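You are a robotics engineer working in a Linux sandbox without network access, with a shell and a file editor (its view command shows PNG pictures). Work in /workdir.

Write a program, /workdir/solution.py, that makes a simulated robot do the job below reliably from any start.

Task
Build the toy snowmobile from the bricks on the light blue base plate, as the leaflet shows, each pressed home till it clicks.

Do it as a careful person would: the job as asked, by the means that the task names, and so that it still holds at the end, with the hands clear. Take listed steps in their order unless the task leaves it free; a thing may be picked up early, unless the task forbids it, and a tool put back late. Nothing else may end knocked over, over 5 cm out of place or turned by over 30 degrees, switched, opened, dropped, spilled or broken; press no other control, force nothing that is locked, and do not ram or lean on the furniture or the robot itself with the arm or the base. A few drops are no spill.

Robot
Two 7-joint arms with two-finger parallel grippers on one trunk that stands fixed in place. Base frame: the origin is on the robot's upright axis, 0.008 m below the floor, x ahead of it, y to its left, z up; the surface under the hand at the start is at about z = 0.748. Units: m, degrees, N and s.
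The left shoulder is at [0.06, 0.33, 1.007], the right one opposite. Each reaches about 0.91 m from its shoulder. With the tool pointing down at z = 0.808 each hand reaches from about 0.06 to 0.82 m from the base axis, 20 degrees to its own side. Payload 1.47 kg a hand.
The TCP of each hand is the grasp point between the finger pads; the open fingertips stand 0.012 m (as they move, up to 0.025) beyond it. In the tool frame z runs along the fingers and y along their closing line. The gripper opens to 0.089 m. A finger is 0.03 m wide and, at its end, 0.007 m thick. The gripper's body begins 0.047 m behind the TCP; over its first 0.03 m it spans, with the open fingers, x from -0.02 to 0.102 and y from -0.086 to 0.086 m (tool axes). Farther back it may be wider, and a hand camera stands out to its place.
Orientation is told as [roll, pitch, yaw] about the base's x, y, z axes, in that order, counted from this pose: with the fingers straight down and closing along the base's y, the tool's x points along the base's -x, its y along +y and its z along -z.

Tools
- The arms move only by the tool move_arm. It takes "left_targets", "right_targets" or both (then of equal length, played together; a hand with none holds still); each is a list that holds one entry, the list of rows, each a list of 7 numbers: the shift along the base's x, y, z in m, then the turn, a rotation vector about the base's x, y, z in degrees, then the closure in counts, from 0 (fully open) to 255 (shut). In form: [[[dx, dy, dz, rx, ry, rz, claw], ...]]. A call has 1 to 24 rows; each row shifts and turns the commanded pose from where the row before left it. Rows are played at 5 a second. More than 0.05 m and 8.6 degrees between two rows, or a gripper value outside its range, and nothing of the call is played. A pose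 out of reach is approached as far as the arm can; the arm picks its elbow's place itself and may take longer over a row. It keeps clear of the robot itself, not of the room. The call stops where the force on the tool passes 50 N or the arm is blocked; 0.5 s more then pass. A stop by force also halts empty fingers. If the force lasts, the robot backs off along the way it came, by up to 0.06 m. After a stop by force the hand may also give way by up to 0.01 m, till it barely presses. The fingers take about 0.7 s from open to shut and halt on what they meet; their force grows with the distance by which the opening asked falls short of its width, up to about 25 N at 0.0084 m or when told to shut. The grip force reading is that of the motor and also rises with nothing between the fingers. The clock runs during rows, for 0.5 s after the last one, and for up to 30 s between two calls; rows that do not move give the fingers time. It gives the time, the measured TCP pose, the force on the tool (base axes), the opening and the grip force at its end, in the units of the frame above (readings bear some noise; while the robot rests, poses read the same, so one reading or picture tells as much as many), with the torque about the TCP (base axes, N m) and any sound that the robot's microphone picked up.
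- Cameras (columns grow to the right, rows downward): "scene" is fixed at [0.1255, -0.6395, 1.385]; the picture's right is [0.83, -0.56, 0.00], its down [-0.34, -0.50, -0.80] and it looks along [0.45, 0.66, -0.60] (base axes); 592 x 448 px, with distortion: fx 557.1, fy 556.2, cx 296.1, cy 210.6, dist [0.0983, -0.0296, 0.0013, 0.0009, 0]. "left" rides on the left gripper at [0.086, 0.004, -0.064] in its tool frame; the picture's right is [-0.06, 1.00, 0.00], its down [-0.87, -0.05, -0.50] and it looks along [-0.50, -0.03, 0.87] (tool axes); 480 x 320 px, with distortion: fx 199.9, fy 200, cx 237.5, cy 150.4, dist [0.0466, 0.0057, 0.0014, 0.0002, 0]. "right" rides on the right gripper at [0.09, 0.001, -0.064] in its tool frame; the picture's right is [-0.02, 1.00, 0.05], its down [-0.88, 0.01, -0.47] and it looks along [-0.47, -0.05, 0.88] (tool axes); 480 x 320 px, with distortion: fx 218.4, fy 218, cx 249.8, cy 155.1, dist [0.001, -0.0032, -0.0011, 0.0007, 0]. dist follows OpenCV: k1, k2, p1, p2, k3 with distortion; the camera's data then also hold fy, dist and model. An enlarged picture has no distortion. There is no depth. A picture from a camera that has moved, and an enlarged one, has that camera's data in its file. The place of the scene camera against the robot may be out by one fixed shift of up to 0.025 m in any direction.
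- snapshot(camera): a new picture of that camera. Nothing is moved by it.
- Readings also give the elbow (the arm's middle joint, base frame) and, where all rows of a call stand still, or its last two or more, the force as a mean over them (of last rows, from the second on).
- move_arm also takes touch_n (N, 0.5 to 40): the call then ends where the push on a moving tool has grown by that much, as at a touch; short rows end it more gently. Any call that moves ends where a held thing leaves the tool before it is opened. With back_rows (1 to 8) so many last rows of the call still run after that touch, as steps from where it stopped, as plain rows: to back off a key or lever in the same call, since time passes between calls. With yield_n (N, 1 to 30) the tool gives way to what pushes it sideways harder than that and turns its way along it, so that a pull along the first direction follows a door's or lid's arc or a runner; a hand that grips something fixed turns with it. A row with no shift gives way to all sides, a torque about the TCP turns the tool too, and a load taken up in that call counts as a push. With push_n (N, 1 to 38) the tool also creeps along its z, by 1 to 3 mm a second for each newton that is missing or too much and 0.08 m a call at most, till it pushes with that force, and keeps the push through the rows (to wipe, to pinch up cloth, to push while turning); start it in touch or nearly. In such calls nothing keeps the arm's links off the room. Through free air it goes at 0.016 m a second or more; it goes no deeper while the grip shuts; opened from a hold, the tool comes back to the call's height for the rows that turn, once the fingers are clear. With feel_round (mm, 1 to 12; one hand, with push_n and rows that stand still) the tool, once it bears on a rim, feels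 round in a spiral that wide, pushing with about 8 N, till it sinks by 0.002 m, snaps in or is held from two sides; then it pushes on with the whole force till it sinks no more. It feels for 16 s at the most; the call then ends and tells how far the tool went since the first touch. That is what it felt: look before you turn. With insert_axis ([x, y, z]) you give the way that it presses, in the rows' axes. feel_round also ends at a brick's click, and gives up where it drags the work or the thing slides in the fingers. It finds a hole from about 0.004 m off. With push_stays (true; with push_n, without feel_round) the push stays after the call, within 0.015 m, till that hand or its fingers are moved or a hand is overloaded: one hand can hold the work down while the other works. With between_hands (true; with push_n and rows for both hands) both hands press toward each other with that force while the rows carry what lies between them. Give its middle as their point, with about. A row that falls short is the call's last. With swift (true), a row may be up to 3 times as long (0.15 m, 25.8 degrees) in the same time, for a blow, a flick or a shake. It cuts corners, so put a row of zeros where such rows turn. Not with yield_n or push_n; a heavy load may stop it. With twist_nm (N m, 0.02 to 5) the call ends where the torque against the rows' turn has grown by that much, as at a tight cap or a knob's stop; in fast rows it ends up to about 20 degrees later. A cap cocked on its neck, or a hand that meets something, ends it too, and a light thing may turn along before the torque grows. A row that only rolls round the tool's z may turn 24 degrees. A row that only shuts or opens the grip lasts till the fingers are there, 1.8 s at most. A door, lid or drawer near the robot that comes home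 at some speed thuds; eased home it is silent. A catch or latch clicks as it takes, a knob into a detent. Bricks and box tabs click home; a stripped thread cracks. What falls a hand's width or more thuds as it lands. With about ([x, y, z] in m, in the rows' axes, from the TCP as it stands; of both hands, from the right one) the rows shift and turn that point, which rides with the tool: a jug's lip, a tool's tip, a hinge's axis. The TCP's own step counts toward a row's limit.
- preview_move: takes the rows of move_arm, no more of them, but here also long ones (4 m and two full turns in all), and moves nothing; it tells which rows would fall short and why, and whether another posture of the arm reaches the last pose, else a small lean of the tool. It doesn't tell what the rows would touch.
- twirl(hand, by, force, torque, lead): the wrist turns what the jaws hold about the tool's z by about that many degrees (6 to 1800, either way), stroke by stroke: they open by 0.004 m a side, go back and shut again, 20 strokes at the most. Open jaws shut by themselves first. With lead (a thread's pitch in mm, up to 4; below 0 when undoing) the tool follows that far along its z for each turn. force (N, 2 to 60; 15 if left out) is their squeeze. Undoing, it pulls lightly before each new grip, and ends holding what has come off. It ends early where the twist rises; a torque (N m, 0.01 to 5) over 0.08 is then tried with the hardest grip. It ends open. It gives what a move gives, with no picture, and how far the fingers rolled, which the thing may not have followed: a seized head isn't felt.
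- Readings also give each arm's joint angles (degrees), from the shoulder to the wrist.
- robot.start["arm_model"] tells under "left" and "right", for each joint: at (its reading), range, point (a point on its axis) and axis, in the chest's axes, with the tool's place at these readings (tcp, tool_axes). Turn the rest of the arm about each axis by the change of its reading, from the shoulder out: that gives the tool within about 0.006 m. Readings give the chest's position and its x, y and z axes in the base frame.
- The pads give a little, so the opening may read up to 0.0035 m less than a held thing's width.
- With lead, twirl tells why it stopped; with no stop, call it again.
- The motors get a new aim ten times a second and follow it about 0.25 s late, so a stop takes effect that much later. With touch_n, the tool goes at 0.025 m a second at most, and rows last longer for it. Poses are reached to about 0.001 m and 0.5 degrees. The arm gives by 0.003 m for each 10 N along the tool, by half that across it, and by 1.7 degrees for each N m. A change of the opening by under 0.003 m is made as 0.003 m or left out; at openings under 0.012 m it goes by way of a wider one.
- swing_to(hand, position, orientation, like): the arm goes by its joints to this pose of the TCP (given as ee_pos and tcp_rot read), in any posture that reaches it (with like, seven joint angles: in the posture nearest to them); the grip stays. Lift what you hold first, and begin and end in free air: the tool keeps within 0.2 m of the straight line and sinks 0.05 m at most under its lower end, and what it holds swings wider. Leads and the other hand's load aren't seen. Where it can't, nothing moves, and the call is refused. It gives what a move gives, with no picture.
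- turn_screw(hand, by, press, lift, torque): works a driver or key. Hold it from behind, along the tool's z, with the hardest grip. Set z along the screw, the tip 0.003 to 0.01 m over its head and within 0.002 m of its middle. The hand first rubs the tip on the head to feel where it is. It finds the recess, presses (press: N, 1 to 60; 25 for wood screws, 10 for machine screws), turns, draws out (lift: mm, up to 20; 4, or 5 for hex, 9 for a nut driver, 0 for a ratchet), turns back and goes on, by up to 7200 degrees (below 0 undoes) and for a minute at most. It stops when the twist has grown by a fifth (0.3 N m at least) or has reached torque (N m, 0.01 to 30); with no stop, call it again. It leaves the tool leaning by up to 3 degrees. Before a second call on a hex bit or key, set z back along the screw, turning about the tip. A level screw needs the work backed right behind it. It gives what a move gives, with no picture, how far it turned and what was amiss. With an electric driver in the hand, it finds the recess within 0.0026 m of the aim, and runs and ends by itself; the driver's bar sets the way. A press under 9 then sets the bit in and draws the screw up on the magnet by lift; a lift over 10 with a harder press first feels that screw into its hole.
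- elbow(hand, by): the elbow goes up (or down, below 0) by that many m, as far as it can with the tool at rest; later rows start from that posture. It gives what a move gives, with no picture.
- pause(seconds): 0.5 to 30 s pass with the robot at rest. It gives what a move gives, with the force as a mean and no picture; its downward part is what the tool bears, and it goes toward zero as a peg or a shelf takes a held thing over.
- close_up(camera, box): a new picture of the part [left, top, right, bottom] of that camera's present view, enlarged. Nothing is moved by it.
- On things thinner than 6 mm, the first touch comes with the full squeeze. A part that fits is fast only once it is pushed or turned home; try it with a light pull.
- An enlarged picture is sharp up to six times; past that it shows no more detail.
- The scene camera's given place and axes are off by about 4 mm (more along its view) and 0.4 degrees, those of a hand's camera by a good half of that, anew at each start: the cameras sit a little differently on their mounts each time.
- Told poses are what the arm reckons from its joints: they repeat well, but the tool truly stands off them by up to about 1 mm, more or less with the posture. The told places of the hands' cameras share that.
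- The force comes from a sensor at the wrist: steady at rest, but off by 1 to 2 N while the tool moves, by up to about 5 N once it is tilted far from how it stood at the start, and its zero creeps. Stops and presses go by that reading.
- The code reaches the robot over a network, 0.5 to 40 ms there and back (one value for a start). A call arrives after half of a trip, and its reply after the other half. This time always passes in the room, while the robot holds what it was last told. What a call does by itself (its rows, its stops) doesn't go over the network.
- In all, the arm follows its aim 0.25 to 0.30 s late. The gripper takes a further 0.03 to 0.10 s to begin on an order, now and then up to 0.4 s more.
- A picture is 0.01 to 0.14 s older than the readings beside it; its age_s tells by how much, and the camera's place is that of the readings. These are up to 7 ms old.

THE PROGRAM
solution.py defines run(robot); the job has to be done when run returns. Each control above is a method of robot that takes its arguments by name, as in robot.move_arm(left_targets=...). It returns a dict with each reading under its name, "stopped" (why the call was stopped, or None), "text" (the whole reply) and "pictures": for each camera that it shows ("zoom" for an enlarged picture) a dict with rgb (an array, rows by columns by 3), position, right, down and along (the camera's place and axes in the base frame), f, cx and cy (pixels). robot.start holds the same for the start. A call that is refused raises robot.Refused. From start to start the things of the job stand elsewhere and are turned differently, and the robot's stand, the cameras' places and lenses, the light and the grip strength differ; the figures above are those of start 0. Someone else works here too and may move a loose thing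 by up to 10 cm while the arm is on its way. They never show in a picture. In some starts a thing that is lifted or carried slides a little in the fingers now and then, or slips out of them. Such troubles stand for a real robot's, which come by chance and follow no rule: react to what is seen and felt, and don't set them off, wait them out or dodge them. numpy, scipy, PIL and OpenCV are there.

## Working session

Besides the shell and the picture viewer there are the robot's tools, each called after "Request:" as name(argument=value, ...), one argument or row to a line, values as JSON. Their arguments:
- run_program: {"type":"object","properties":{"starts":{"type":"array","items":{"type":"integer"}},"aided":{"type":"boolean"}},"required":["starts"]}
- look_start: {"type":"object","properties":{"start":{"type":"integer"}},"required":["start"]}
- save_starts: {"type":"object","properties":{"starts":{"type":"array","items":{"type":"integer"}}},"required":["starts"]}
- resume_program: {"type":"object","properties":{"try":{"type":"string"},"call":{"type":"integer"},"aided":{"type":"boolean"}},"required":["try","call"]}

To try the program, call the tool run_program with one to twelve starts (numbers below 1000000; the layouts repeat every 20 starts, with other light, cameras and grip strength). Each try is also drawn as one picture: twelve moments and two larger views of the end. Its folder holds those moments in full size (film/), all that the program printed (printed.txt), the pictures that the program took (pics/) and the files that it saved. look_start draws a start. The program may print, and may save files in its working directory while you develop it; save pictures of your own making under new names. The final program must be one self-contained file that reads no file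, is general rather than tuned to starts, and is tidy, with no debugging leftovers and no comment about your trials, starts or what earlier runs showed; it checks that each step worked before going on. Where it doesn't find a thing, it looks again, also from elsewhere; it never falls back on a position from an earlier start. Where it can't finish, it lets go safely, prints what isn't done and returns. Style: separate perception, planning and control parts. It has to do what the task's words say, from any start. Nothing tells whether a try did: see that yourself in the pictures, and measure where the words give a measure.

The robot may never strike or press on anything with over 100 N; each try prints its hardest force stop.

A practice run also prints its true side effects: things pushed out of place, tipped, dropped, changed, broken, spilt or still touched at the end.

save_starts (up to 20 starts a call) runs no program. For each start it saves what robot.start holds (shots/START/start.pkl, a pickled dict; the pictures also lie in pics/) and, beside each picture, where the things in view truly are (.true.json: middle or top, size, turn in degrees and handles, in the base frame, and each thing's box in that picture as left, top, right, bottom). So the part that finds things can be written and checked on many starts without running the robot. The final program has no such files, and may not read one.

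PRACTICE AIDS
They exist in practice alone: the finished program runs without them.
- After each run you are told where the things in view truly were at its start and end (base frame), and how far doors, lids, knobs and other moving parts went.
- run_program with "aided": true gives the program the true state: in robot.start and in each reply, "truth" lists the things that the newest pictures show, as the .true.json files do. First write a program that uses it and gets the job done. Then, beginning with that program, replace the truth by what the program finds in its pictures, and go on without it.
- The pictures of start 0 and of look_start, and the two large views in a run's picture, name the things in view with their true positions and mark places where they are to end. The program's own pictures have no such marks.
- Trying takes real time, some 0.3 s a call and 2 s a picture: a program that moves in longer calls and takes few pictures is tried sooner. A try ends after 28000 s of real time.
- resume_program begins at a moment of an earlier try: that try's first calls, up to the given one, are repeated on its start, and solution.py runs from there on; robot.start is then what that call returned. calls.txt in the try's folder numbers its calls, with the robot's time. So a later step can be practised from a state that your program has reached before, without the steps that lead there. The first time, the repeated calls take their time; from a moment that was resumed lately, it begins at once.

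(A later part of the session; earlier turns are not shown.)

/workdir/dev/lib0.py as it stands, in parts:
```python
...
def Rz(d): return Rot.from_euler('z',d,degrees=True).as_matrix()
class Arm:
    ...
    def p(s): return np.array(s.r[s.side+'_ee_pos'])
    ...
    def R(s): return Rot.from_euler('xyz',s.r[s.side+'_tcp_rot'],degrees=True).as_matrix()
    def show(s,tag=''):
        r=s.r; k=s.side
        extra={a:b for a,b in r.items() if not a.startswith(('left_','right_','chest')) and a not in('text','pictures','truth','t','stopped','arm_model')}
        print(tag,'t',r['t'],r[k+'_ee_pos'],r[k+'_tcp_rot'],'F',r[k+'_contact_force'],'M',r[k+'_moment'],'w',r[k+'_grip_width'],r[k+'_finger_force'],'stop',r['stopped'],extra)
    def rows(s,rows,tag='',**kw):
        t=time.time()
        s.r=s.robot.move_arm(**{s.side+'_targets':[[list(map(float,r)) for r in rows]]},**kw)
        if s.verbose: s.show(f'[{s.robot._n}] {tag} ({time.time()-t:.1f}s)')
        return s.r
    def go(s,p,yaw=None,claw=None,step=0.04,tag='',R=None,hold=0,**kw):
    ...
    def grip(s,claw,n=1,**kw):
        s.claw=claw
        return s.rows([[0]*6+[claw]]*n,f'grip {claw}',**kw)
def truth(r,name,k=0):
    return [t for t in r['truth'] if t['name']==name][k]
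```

Request:
run_program(
  starts=[0],
  aided=true,
)

```text
start 0: the program ran to its end; ended at 55 s after 48 calls; force stops 0; side effects: none; picture: runs/003_start0/film.png
truly, at the start (base frame, m): light blue base plate middle [0.51, -0.061, 0.753], turned 173.0 degrees; black one-by-four building plate middle [0.419, 0.22, 0.753], turned 109.0 degrees; black one-by-four building plate middle [0.529, -0.244, 0.753], turned 109.0 degrees; grey two-by-four building plate middle [0.454, 0.316, 0.753], turned 106.0 degrees; black two-by-four brick middle [0.587, -0.258, 0.759], turned 84.0 degrees; grey two-by-four brick middle [0.663, -0.294, 0.759], turned -34.0 degrees; red two-by-six building plate middle [0.652, 0.303, 0.753], turned 104.0 degrees; red two-by-two building plate middle [0.413, -0.243, 0.753], turned 55.0 degrees; black two-by-three brick middle [0.42, -0.308, 0.759], turned 162.0 degrees; red two-by-two brick middle [0.647, -0.002, 0.759], turned 92.0 degrees; red two-by-three sloped brick middle [0.572, 0.243, 0.759], turned 163.0 degrees; white two-by-two sloped brick middle [0.644, 0.135, 0.759], turned 100.0 degrees; green two-by-two brick middle [0.519, 0.037, 0.759], turned 118.0 degrees; yellow two-by-two brick middle [0.52, 0.104, 0.759], turned -88.0 degrees
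truly, at the end (base frame, m): light blue base plate middle [0.51, -0.061, 0.753], turned 173.0 degrees; black one-by-four building plate middle [0.419, 0.22, 0.753], turned 109.0 degrees; black one-by-four building plate middle [0.529, -0.244, 0.753], turned 109.0 degrees; grey two-by-four building plate middle [0.454, 0.316, 0.753], turned 106.0 degrees; black two-by-four brick middle [0.587, -0.258, 0.759], turned 84.0 degrees; grey two-by-four brick middle [0.663, -0.294, 0.759], turned -34.0 degrees; red two-by-six building plate middle [0.652, 0.303, 0.753], turned 104.0 degrees; red two-by-two building plate middle [0.413, -0.243, 0.753], turned 55.0 degrees; black two-by-three brick middle [0.42, -0.308, 0.759], turned 162.0 degrees; red two-by-two brick middle [0.647, -0.002, 0.759], turned 92.0 degrees; red two-by-three sloped brick middle [0.572, 0.243, 0.759], turned 163.0 degrees; white two-by-two sloped brick middle [0.644, 0.135, 0.759], turned 100.0 degrees; green two-by-two brick middle [0.519, 0.037, 0.759], turned 118.0 degrees; yellow two-by-two brick middle [0.52, 0.104, 0.759], turned -88.0 degrees; leaflet middle [0.834, 0.003, 0.88], turned -101.0 degrees
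 0.0] w 0.0161 0.1 stop None {"right joints allow a turn about the tool's z of": [360.0, -20.0]}
[41] touch (1.1s) t 46.6 [0.4503, -0.1701, 0.7729] [-0.3, 0.0, 0.0] F [0.0, 0.1, 0.2] M [0.0, -0.02, 0.0] w 0.0161 0.1 stop stopped in row 8 (right hand): the force on the tool changed by as much as was asked; the commanded pose now lies on the row's line, as far along as the tool got {"right joints allow a turn about the tool's z of": [360.0, -20.0], 'stopped in row 8 (right hand)': "the force on the tool changed by as much as was asked; the commanded pose now lies on the row's line, as far along as the tool got"}
[42] grip 210 (1.1s) t 47.8 [0.4503, -0.17, 0.7729] [-0.3, -0.1, 0.0] F [0.0, 0.3, 0.2] M [-0.04, 0.0, 0.0] w 0.0161 0.0 stop None {"right joints allow a turn about the tool's z of": [360.0, -20.0]}
[43] up1 (0.4s) t 48.5 [0.4502, -0.1701, 0.774] [-0.3, -0.1, 0.0] F [0.1, 0.2, -0.1] M [-0.03, 0.02, 0.0] w 0.0161 0.1 stop None {"right joints allow a turn about the tool's z of": [360.0, -20.0]}
[44]  (0.4s) t 49.3 [0.4501, -0.1697, 0.785] [0.0, 0.3, 0.0] F [0.3, 0.3, 0.1] M [-0.03, 0.04, 0.01] w 0.0161 0.1 stop None {"right joints allow a turn about the tool's z of": [360.0, -20.0]}
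[45] grip 255 (0.5s) t 50.2 [0.4501, -0.1695, 0.785] [0.0, 0.3, 0.0] F [0.1, 0.2, -0.3] M [-0.02, 0.02, 0.0] w 0.0 19.9 stop None {"right joints allow a turn about the tool's z of": [360.0, -20.0]}
[46] touch (1.1s) t 52.5 [0.45, -0.1696, 0.7721] [0.0, 0.3, 0.0] F [0.0, -0.1, 0.1] M [0.01, -0.03, 0.01] w 0.0 20.0 stop stopped in row 9 (right hand): the force on the tool changed by as much as was asked; the commanded pose now lies on the row's line, as far along as the tool got {"right joints allow a turn about the tool's z of": [360.0, -20.0], 'stopped in row 9 (right hand)': "the force on the tool changed by as much as was asked; the commanded pose now lies on the row's line, as far along as the tool got"}
[47] grip 255 (0.9s) t 53.7 [0.45, -0.1696, 0.7721] [0.0, 0.3, 0.0] F [0.1, -0.1, 0.0] M [0.0, 0.01, 0.0] w 0.0 20.1 stop None {"right joints allow a turn about the tool's z of": [360.0, -20.0]}
[48] up1 (0.4s) t 54.4 [0.45, -0.1695, 0.773] [0.0, 0.3, 0.0] F [-0.2, -0.1, 0.1] M [0.02, -0.02, 0.0] w 0.0 20.2 stop None {"right joints allow a turn about the tool's z of": [360.0, -20.0]}
[49]  (0.4s) t 55.2 [0.45, -0.1701, 0.785] [0.1, -0.2, 0.1] F [0.0, 0.1, -0.3] M [-0.01, -0.01, 0.0] w 0.0 20.3 stop None {"right joints allow a turn about the tool's z of": [360.0, -20.0]}
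```

```bash
cd /workdir && sed -e 's/{"right joints.*//' -e 's/stopped in row \([0-9]*\).*/STOP \1/' runs/003_start0/printed.txt | grep -v '^left_' | cut -c1-400 | head -90; ls runs/003_start0/pics
```

```text
<class 'list'> [{'name': 'light blue base plate', 'centre': [0.51, -0.061, 0.753], 'size': [0.16, 0.096, 0.011], 'yaw': 173.0, 'tilt': 0, 'foot_top_z': [0.748, 0.758]}, {'name': 'black one-by-four building plate', 'centre': [0.419, 0.22, 0.753], 'size': [0.064, 0.016, 0.011], 'yaw': 109.0, 'tilt': 0, 'foot_top_z': [0.748, 0.758]}, {'name': 'black one-by-four building plate', 'centre': [0.529, -0.2
[2]  (0.9s) t 1.7 [0.51, -0.0613, 0.8994] [-0.1, 0.1, 0.0] F [0.0, -0.3, -0.4] M [0.04, -0.01, 0.0] w 0.0887 0.1 stop None 
t: 1.7
right_ee_pos: [0.51, -0.0613, 0.8994]
right_tcp_rot: [-0.1, 0.1, 0.0]
right_contact_force: [0.0, -0.3, -0.4]
right_moment: [0.04, -0.01, 0.0]
right_grip_width: 0.0887
right_finger_force: 0.1
right_joint angles: [41.9, 14.6, -11.9, 110.5, 3.6, 55.4, -151.7]
right_elbow: [0.159, -0.256, 1.2778]
right joints allow a turn about the tool's z of: [360.0, -20.0]
chest position: [0.0001, 0.0001, 1.007]
chest axes: [[1.0, 0.0001, 0.0], [-0.0001, 1.0, 0.0], [0.0, 0.0, 1.0]]
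dict_keys([])
[{'name': 'light blue base plate', 'centre': [0.51, -0.061, 0.753], 'size': [0.16, 0.096, 0.011], 'yaw': 173.0, 'tilt': 0, 'foot_top_z': [0.748, 0.758]}, {'name': 'black one-by-four building plate', 'centre': [0.419, 0.22, 0.753], 'size': [0.064, 0.016, 0.011], 'yaw': 109.0, 'tilt': 0, 'foot_top_z':
[3] grip 0 (0.5s) t 2.7 [0.51, -0.0614, 0.8993] [0.0, 0.0, 0.0] F [0.1, -0.1, -0.1] M [0.01, 0.02, 0.0] w 0.0887 0.1 stop None 
[5]  (0.7s) t 4.0 [0.5098, -0.0614, 0.8] [0.0, 0.0, 0.0] F [0.1, 0.1, 0.0] M [0.0, 0.02, 0.0] w 0.0887 0.0 stop None 
1.99 times; it has an f, cx and cy of its own (320, 480, 3)
[9]  (0.7s) t 5.6 [0.4496, -0.1697, 0.7902] [0.1, -0.1, 0.0] F [0.3, 0.0, -0.3] M [0.0, 0.04, 0.0] w 0.0887 0.0 stop None 
[10] grip 0 (0.6s) t 6.3 [0.4497, -0.1692, 0.7904] [0.0, 0.0, 0.0] F [0.1, 0.0, 0.0] M [0.0, 0.02, 0.0] w 0.0887 0.1 stop None 
[11] touch (1.9s) t 10.3 [0.4502, -0.1697, 0.76] [0.0, 0.0, 0.0] F [0.0, 0.2, 0.2] M [-0.03, -0.01, 0.01] w 0.0887 0.2 stop STOP 17
t: 10.3
right_ee_pos: [0.4502, -0.1697, 0.76]
right_tcp_rot: [0.0, 0.0, 0.0]
right_contact_force: [0.0, 0.2, 0.2]
right_moment: [-0.03, -0.01, 0.01]
right_grip_width: 0.0887
right_finger_force: 0.2
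right_joint angles: [35.5, 14.6, -12.5, 139.0, 7.0, 26.8, -162.8]
right_elbow: [0.167, -0.2671, 1.2781]
right joints allow a turn about the tool's z of: [360.0, -20.0]
chest position: [0.0001, 0.0001, 1.007]
chest axes: [[1.0, 0.0, 0.0], [0.0, 1.0, 0.0], [0.0, 0.0, 1.0]]
STOP 17
[12] grip 0 (0.6s) t 11.4 [0.4502, -0.1697, 0.76] [0.0, 0.0, 0.0] F [0.1, 0.0, 0.1] M [-0.01, 0.01, 0.0] w 0.0887 0.1 stop None 
[13] up1 (0.7s) t 12.2 [0.4493, -0.1691, 0.7608] [0.0, 0.0, 0.0] F [0.1, -0.1, 0.1] M [0.02, 0.02, 0.0] w 0.0887 0.1 stop None 
[14]  (0.4s) t 12.9 [0.4504, -0.1705, 0.7855] [0.0, 0.0, 0.0] F [0.0, 0.1, -0.2] M [-0.01, 0.0, 0.0] w 0.0887 0.1 stop None 
[15] grip 40 (0.5s) t 13.9 [0.4506, -0.1705, 0.7854] [0.0, -0.1, 0.0] F [0.2, -0.1, -0.3] M [0.01, 0.02, 0.0] w 0.0747 0.0 stop None 
[16] touch (1.5s) t 16.9 [0.4507, -0.1702, 0.7649] [0.0, 0.0, 0.0] F [0.0, -0.1, 0.3] M [0.0, 0.01, -0.01] w 0.0747 0.3 stop STOP 12
[17] grip 40 (0.8s) t 18.1 [0.4507, -0.1703, 0.7649] [0.0, 0.0, 0.0] F [-0.1, 0.0, 0.2] M [0.0, 0.01, -0.01] w 0.0747 0.2 stop None 
[18] up1 (0.4s) t 18.8 [0.4508, -0.1702, 0.7659] [0.0, -0.1, 0.0] F [0.0, 0.2, -0.1] M [-0.03, 0.01, 0.0] w 0.0747 0.0 stop None 
[19]  (0.4s) t 19.6 [0.449, -0.1705, 0.7849] [0.0, -0.1, 0.0] F [0.0, -0.1, -0.1] M [0.02, 0.01, 0.0] w 0.0747 0.0 stop None 
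[20] grip 80 (0.5s) t 20.5 [0.4498, -0.1712, 0.785] [0.0, -0.1, 0.0] F [0.0, 0.1, -0.1] M [-0.01, 0.0, 0.0] w 0.0608 0.1 stop None 
[21] touch (1.4s) t 23.2 [0.4495, -0.1695, 0.7685] [0.0, -0.1, 0.0] F [0.0, 0.3, 0.3] M [-0.03, -0.01, 0.0] w 0.0608 0.1 stop STOP 11
[22] grip 80 (0.9s) t 24.4 [0.4495, -0.1696, 0.7685] [0.0, -0.1, 0.0] F [0.0, 0.2, 0.4] M [-0.01, 0.01, 0.0] w 0.0608 0.1 stop None 
[23] up1 (0.4s) t 25.1 [0.4493, -0.1699, 0.7696] [0.0, -0.1, 0.0] F [0.0, 0.3, 0.1] M [-0.05, 0.01, 0.0] w 0.0608 0.1 stop None 
[24]  (0.4s) t 25.9 [0.4504, -0.1697, 0.7845] [0.0, -0.1, 0.0] F [-0.2, 0.2, -0.3] M [-0.03, -0.02, 0.0] w 0.0608 0.1 stop None 
[25] grip 120 (0.5s) t 26.8 [0.4503, -0.1697, 0.7845] [0.0, -0.1, 0.0] F [-0.1, 0.2, -0.1] M [-0.02, -0.02, 0.0] w 0.0468 0.1 stop None 
[26] touch (1.2s) t 29.2 [0.4508, -0.1691, 0.771] [0.0, -0.1, 0.0] F [0.1, 0.3, 0.3] M [-0.03, 0.01, 0.0] w 0.0468 0.0 stop STOP 9
[27] grip 120 (0.9s) t 30.3 [0.4508, -0.1691, 0.7711] [0.0, -0.1, 0.0] F [0.2, 0.4, 0.2] M [-0.06, 0.03, 0.0] w 0.0468 0.1 stop None 
[28] up1 (0.4s) t 31.1 [0.4508, -0.1692, 0.7721] [0.0, -0.1, 0.0] F [0.1, 0.3, -0.1] M [-0.04, 0.0, 0.0] w 0.0468 0.1 stop None 
[29]  (0.4s) t 31.8 [0.4499, -0.1706, 0.7848] [0.0, 0.5, 0.0] F [0.2, 0.0, 0.0] M [0.01, 0.01, 0.0] w 0.0468 0.1 stop None 
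[30] grip 150 (0.5s) t 32.8 [0.4499, -0.1708, 0.7851] [0.0, 0.4, 0.0] F [0.0, 0.1, -0.1] M [-0.01, -0.01, 0.0] w 0.0369 0.1 stop None 
[31] touch (1.1s) t 35.1 [0.4494, -0.1701, 0.7722] [0.0, 0.4, 0.0] F [-0.3, -0.1, 0.4] M [0.0, -0.01, 0.0] w 0.0369 0.1 stop STOP 9
[32] grip 150 (0.9s) t 36.2 [0.4495, -0.17, 0.7722] [0.0, 0.4, 0.0] F [0.0, 0.0, 0.2] M [0.0, 0.02, 0.0] w 0.0369 0.0 stop None 
[33] up1 (0.4s) t 37.0 [0.4499, -0.1699, 0.7731] [0.0, 0.4, 0.0] F [0.1, 0.1, -0.1] M [-0.01, 0.02, 0.01] w 0.0369 0.1 stop None 
[34]  (0.4s) t 37.8 [0.4495, -0.1706, 0.785] [0.1, -0.3, 0.0] F [-0.1, 0.1, -0.3] M [0.0, -0.01, -0.01] w 0.0369 0.0 stop None 
[35] grip 180 (0.5s) t 38.7 [0.4497, -0.1706, 0.7851] [0.1, -0.3, 0.0] F [0.0, -0.1, 0.0] M [0.02, 0.01, 0.0] w 0.026 0.0 stop None 
[36] touch (1.1s) t 40.9 [0.4497, -0.1708, 0.7728] [0.1, -0.3, 0.0] F [0.0, 0.0, 0.4] M [-0.02, 0.01, 0.0] w 0.026 0.7 stop STOP 9
[37] grip 180 (0.9s) t 42.1 [0.4496, -0.1708, 0.7728] [0.1, -0.3, 0.0] F [0.1, -0.1, 0.2] M [0.0, 0.02, 0.0] w 0.026 0.2 stop None 
[38] up1 (0.4s) t 42.8 [0.4496, -0.1707, 0.774] [0.2, -0.3, 0.0] F [-0.2, 0.0, 0.0] M [0.01, -0.02, 0.0] w 0.026 0.2 stop None 
[39]  (0.4s) t 43.6 [0.4501, -0.1701, 0.7843] [-0.3, -0.1, 0.0] F [0.0, -0.1, 0.0] M [0.02, 0.01, 0.0] w 0.026 0.0 stop None 
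[40] grip 210 (0.5s) t 44.5 [0.4501, -0.1702, 0.7844] [-0.3, -0.1, 0.0] F [0.2, 0.1, -0.1] M [-0.01, 0.03, 0.0] w 0.0161 0.1 stop None 
[41] touch (1.1s) t 46.6 [0.4503, -0.1701, 0.7729] [-0.3, 0.0, 0.0] F [0.0, 0.1, 0.2] M [0.0, -0.02, 0.0] w 0.0161 0.1 stop STOP 8
[42] grip 210 (1.1s) t 47.8 [0.4503, -0.17, 0.7729] [-0.3, -0.1, 0.0] F [0.0, 0.3, 0.2] M [-0.04, 0.0, 0.0] w 0.0161 0.0 stop None 
[43] up1 (0.4s) t 48.5 [0.4502, -0.1701, 0.774] [-0.3, -0.1, 0.0] F [0.1, 0.2, -0.1] M [-0.03, 0.02, 0.0] w 0.0161 0.1 stop None 
[44]  (0.4s) t 49.3 [0.4501, -0.1697, 0.785] [0.0, 0.3, 0.0] F [0.3, 0.3, 0.1] M [-0.03, 0.04, 0.01] w 0.0161 0.1 stop None 
[45] grip 255 (0.5s) t 50.2 [0.4501, -0.1695, 0.785] [0.0, 0.3, 0.0] F [0.1, 0.2, -0.3] M [-0.02, 0.02, 0.0] w 0.0 19.9 stop None 
[46] touch (1.1s) t 52.5 [0.45, -0.1696, 0.7721] [0.0, 0.3, 0.0] F [0.0, -0.1, 0.1] M [0.01, -0.03, 0.01] w 0.0 20.0 stop STOP 9
[47] grip 255 (0.9s) t 53.7 [0.45, -0.1696, 0.7721] [0.0, 0.3, 0.0] F [0.1, -0.1, 0.0] M [0.0, 0.01, 0.0] w 0.0 20.1 stop None 
[48] up1 (0.4s) t 54.4 [0.45, -0.1695, 0.773] [0.0, 0.3, 0.0] F [-0.2, -0.1, 0.1] M [0.02, -0.02, 0.0] w 0.0 20.2 stop None 
[49]  (0.4s) t 55.2 [0.45, -0.1701, 0.785] [0.1, -0.2, 0.1] F [0.0, 0.1, -0.3] M [-0.01, -0.01, 0.0] w 0.0 20.3 stop None 
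000_left.json
000_left.png
000_right.json
000_right.png
000_scene.json
000_scene.png
003_zoom.json
003_zoom.png
005_right.json
005_right.png
006_zoom.json
006_zoom.png
007_zoom.json
007_zoom.png
```

```bash
cd /workdir && cat > dev/mont.py <<'EOF'
import sys,cv2,numpy as np,os
def mont(ims,cols=3,out='/workdir/pics/a.png',scale=1,labels=None):
    ims=[cv2.resize(i,None,fx=scale,fy=scale,interpolation=cv2.INTER_AREA if scale<1 else cv2.INTER_CUBIC) if scale!=1 else i.copy() for i in ims]
    h=max(i.shape[0] for i in ims); w=max(i.shape[1] for i in ims)
    cols=min(cols,len(ims))
    W=np.zeros((h*((len(ims)+cols-1)//cols),w*cols,3),np.uint8)
    for j,i in enumerate(ims):
        if labels:
            cv2.putText(i,labels[j],(3,14),0,0.45,(0,0,0),3); cv2.putText(i,labels[j],(3,14),0,0.45,(0,255,255),1)
        W[(j//cols)*h:(j//cols)*h+i.shape[0],(j%cols)*w:(j%cols)*w+i.shape[1]]=i
    cv2.imwrite(out,W)
if __name__=='__main__':
    cols=int(sys.argv[1]); sc=float(sys.argv[2]); fs=sys.argv[3:]
    mont([cv2.imread(f) for f in fs],cols,scale=sc,labels=[f.replace('runs/','').replace('pics/','')[:-4] for f in fs])
EOF
python3 dev/mont.py 2 1.5 runs/003_start0/pics/00[3-7]*.png
```

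```text
(no output)
```

View /workdir/pics/a.png

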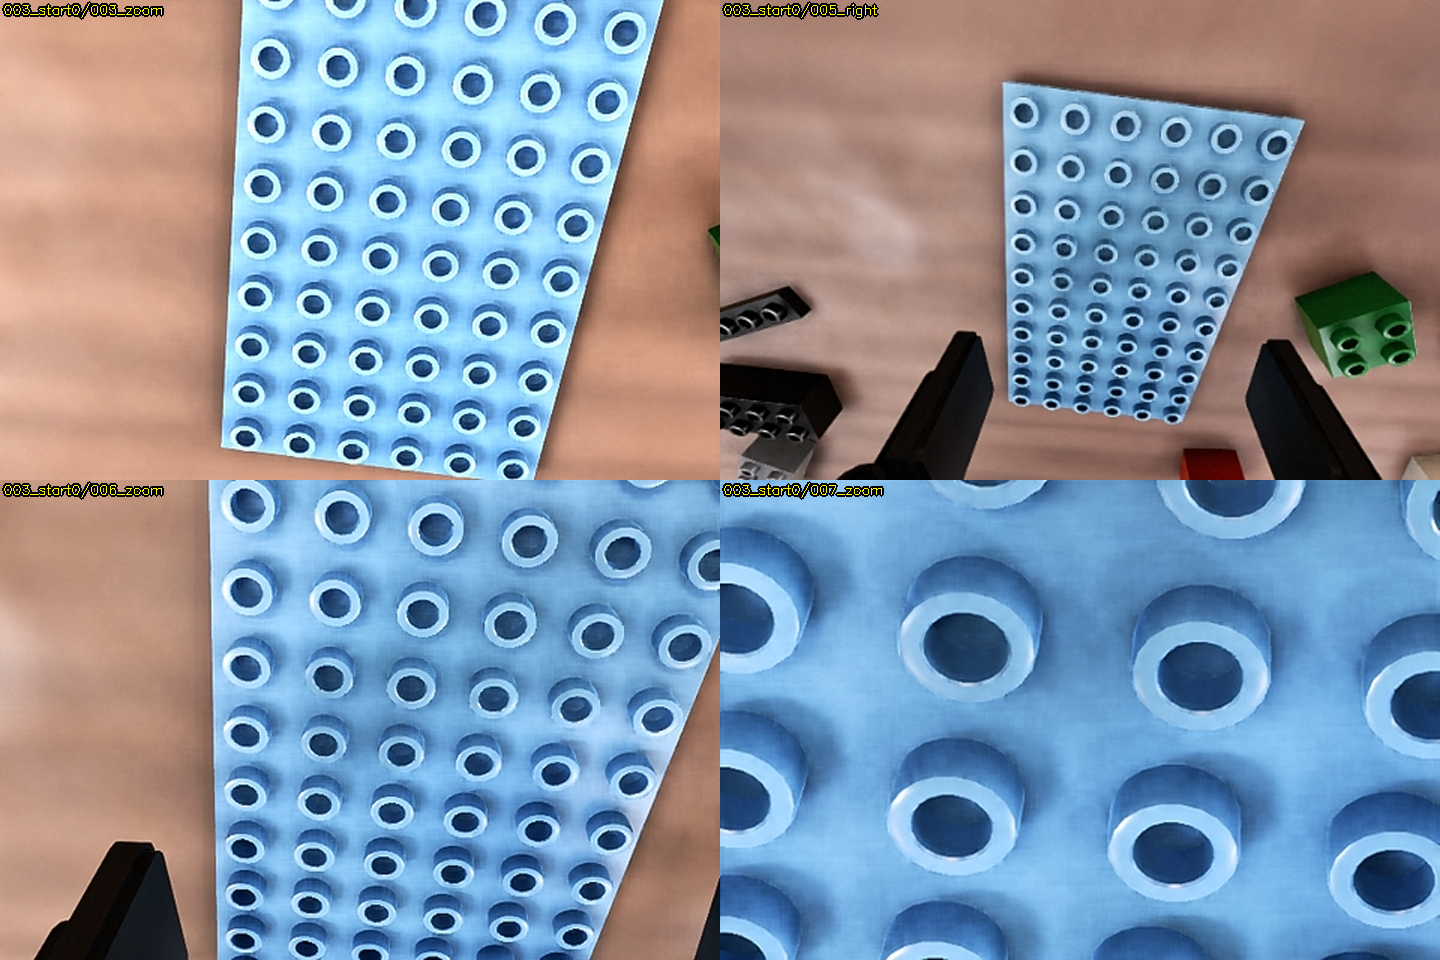

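```bash
cd /workdir && python3 - <<'EOF'
s=open('dev/lib0.py').read()
s=s.replace("not a.startswith(('left_','right_','chest'))","not a.startswith(('left','right','chest','stopped'))").replace("'stop',r['stopped'],","'stop',(r['stopped'] or '')[:150],")
s+='''
def settle(a,p,yaw,n=5):
    for i in range(n):
        e=np.linalg.norm(a.p-p); w=np.linalg.norm(Rot.from_matrix(Rz(yaw)@a.R.T).as_rotvec(degrees=True))
        if e<0.00025 and w<0.15: break
        a.go(p,yaw,tag='settle')
def cell(base,cx,cy):
    return np.array(base['centre'])[:2]+Rz(base['yaw'])[:2,:2]@np.array([cx-5,cy-3])*0.016
'''
open('dev/lib0.py','w').write(s)
EOF
cat dev/lib0.py - > solution.py <<'EOF'
def run(robot):
    a=Arm(robot,'right'); T=0.748
    print(robot.preview_move(right_targets=[[[0.2,0,-0.2,0,0,0,0],[0.1,0,0,0,0,0,0],[0,0,0,0,0,60,0],[0.1,0,0,0,0,0,0]]]))
    base=truth(robot.start,'light blue base plate')
    def pics():
        robot.snapshot(camera='right'); robot.close_up(camera='right',box=[130,120,370,280])
    for name,k,gz,c,tip,op in (('black two-by-four brick',0,0.006,(3,3),0.0245,110),('black one-by-four building plate',1,0.001,(8,1.5),0.0249,160),('red two-by-two building plate',0,0.001,(8,4),0.0245,110)):
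        b=truth(robot.start,name,k)
        yaw=(b['yaw']-20)%180-160
        x,y,_=b['centre']
        a.go([x,y,0.85],yaw,op); pics()
        a.go([x,y,T+tip+gz+0.004],yaw); settle(a,[x,y,T+tip+gz],yaw); pics()
        a.grip(255); pics()
        a.go([x,y,0.85],yaw); pics()
        q=cell(base,*c); yaw=base['yaw']-180
        a.go([*q,0.85],yaw)
        z=T+0.0064+tip+gz
        a.go([*q,z+0.008],yaw); settle(a,[*q,z+0.007],yaw); pics()
        print('seated z',z)
        a.go([*q,z-0.002],yaw,step=0.001,touch_n=2,tag='touch'); pics()
        for i in range(14):
            r=a.rows([[0,0,-0.001,0,0,0,255]],'push')
            if r['right_contact_force'][2]>32 or r['stopped']: break
        pics()
        a.go([*a.p[:2],z+0.002],yaw)
        a.grip(op); pics()
        a.go([*q,0.85],yaw); pics()
        print(truth(robot.snapshot(camera='scene'),name,k))
EOF
cat > dev/pr.sh <<'EOF'
#!/bin/bash
cut -c1-${2:-330} $(ls -d /workdir/runs/${1}*|tail -1)/printed.txt
EOF
chmod +x dev/pr.sh
```

```text
(no output)
```

Request:
run_program(
  starts=[0],
  aided=true,
)

```text
start 0: the program ran to its end; ended at 102 s after 160 calls; force stops 0; side effects: none; picture: runs/004_start0/film.png
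truly, at the start (base frame, m): light blue base plate middle [0.51, -0.061, 0.753], turned 173.0 degrees; black one-by-four building plate middle [0.419, 0.22, 0.753], turned 109.0 degrees; black one-by-four building plate middle [0.529, -0.244, 0.753], turned 109.0 degrees; grey two-by-four building plate middle [0.454, 0.316, 0.753], turned 106.0 degrees; black two-by-four brick middle [0.587, -0.258, 0.759], turned 84.0 degrees; grey two-by-four brick middle [0.663, -0.294, 0.759], turned -34.0 degrees; red two-by-six building plate middle [0.652, 0.303, 0.753], turned 104.0 degrees; red two-by-two building plate middle [0.413, -0.243, 0.753], turned 55.0 degrees; black two-by-three brick middle [0.42, -0.308, 0.759], turned 162.0 degrees; red two-by-two brick middle [0.647, -0.002, 0.759], turned 92.0 degrees; red two-by-three sloped brick middle [0.572, 0.243, 0.759], turned 163.0 degrees; white two-by-two sloped brick middle [0.644, 0.135, 0.759], turned 100.0 degrees; green two-by-two brick middle [0.519, 0.037, 0.759], turned 118.0 degrees; yellow two-by-two brick middle [0.52, 0.104, 0.759], turned -88.0 degrees
truly, at the end (base frame, m): light blue base plate middle [0.517, -0.055, 0.753], turned 172.0 degrees; black one-by-four building plate middle [0.419, 0.22, 0.753], turned 109.0 degrees; black one-by-four building plate middle [0.47, -0.025, 0.763], turned 171.0 degrees; grey two-by-four building plate middle [0.454, 0.316, 0.753], turned 106.0 degrees; black two-by-four brick middle [0.549, -0.06, 0.766], turned 172.0 degrees; grey two-by-four brick middle [0.663, -0.294, 0.759], turned -34.0 degrees; red two-by-six building plate middle [0.652, 0.303, 0.753], turned 104.0 degrees; red two-by-two building plate middle [0.465, -0.07, 0.763],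 turned 173.0 degrees; black two-by-three brick middle [0.42, -0.308, 0.759], turned 162.0 degrees; red two-by-two brick middle [0.647, -0.002, 0.759], turned 92.0 degrees; red two-by-three sloped brick middle [0.572, 0.243, 0.759], turned 163.0 degrees; white two-by-two sloped brick middle [0.644, 0.135, 0.759], turned 100.0 degrees; green two-by-two brick middle [0.519, 0.037, 0.759], turned 118.0 degrees; yellow two-by-two brick middle [0.52, 0.104, 0.759], turned -88.0 degrees; leaflet middle [0.834, 0.003, 0.88], turned -101.0 degrees
ked; the commanded pose now lies on the row's line, as far along as t {}
[138] push (0.8s) t 88.8 [0.4613, -0.0711, 0.7837] [0.0, 0.0, -7.3] F [-0.3, -0.3, 2.3] M [0.03, 0.03, 0.01] w 0.0316 25.0 stop  {}
[139] push (1.0s) t 89.6 [0.4614, -0.0711, 0.7837] [0.0, 0.0, -7.2] F [-1.3, -0.9, 5.1] M [-0.03, 0.09, 0.02] w 0.0316 24.7 stop  {}
[140] push (0.8s) t 90.3 [0.4614, -0.071, 0.7837] [0.0, 0.0, -7.3] F [-0.9, -0.4, 6.0] M [0.09, 0.08, 0.02] w 0.0316 24.4 stop  {}
[141] push (0.8s) t 91.1 [0.4616, -0.071, 0.7837] [0.0, 0.0, -7.2] F [-2.5, -1.5, 10.0] M [-0.14, 0.18, 0.0] w 0.0316 25.0 stop  {}
[142] push (0.8s) t 91.8 [0.4617, -0.0709, 0.7836] [0.0, 0.0, -7.2] F [-1.5, -0.1, 8.9] M [-0.12, 0.15, -0.02] w 0.0316 24.9 stop  {}
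[143] push (0.9s) t 92.6 [0.4622, -0.0706, 0.7836] [0.0, 0.0, -7.2] F [-1.6, 0.0, 10.2] M [-0.14, 0.19, -0.02] w 0.0316 24.9 stop  {}
[144] push (0.9s) t 93.3 [0.4626, -0.0703, 0.7839] [0.1, -0.1, -7.3] F [-1.2, -1.0, 12.0] M [0.05, 0.13, 0.02] w 0.0316 24.4 stop  {}
[145] push (0.9s) t 94.1 [0.4627, -0.0703, 0.7839] [0.1, -0.1, -7.3] F [-2.1, -1.1, 14.4] M [-0.13, 0.2, 0.03] w 0.0316 24.8 stop  {}
[146] push (1.1s) t 94.8 [0.4628, -0.0703, 0.7838] [0.1, 0.0, -7.3] F [-3.1, -2.0, 16.4] M [-0.09, 0.25, 0.05] w 0.0316 25.0 stop  {}
[147] push (1.0s) t 95.6 [0.463, -0.0702, 0.7837] [0.1, -0.1, -7.3] F [-4.5, -3.3, 19.3] M [-0.11, 0.24, -0.01] w 0.0316 24.4 stop  {}
[148] push (1.1s) t 96.4 [0.4631, -0.0701, 0.7835] [0.1, -0.2, -7.3] F [-5.4, -3.4, 21.3] M [-0.18, 0.25, 0.05] w 0.0316 24.8 stop  {}
[149] push (1.1s) t 97.1 [0.4632, -0.07, 0.7835] [0.1, -0.3, -7.3] F [-5.0, -3.5, 20.9] M [-0.04, 0.22, 0.01] w 0.0316 25.2 stop  {}
[150] push (1.1s) t 97.9 [0.4639, -0.0697, 0.7835] [0.2, -0.3, -7.3] F [-6.1, -3.6, 24.5] M [-0.16, 0.19, -0.01] w 0.0316 25.1 stop  {}
[151] push (1.0s) t 98.6 [0.4639, -0.0697, 0.7835] [0.2, -0.4, -7.3] F [-5.9, -3.6, 24.5] M [-0.14, 0.22, -0.01] w 0.0316 24.8 stop  {}
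[154]  (1.0s) t 99.4 [0.4641, -0.0697, 0.7832] [0.2, -0.2, -7.0] F [-6.3, -4.8, 27.9] M [-0.23, 0.15, -0.07] w 0.0316 25.7 stop  {}
[155] grip 110 (1.4s) t 101.0 [0.4642, -0.0698, 0.7831] [0.1, -0.1, -7.0] F [0.0, 0.1, 0.1] M [-0.01, 0.01, 0.01] w 0.0508 0.0 stop  {}
[158]  (0.5s) t 102.1 [0.4574, -0.0723, 0.8354] [0.0, 0.5, -7.1] F [0.0, 0.0, -0.2] M [0.0, 0.01, 0.0] w 0.0508 0.1 stop  {}
{'name': 'red two-by-two building plate', 'centre': [0.465, -0.07, 0.763], 'size': [0.032, 0.032, 0.011], 'yaw': 173.0, 'tilt': 0, 'foot_top_z': [0.758, 0.769]}
```

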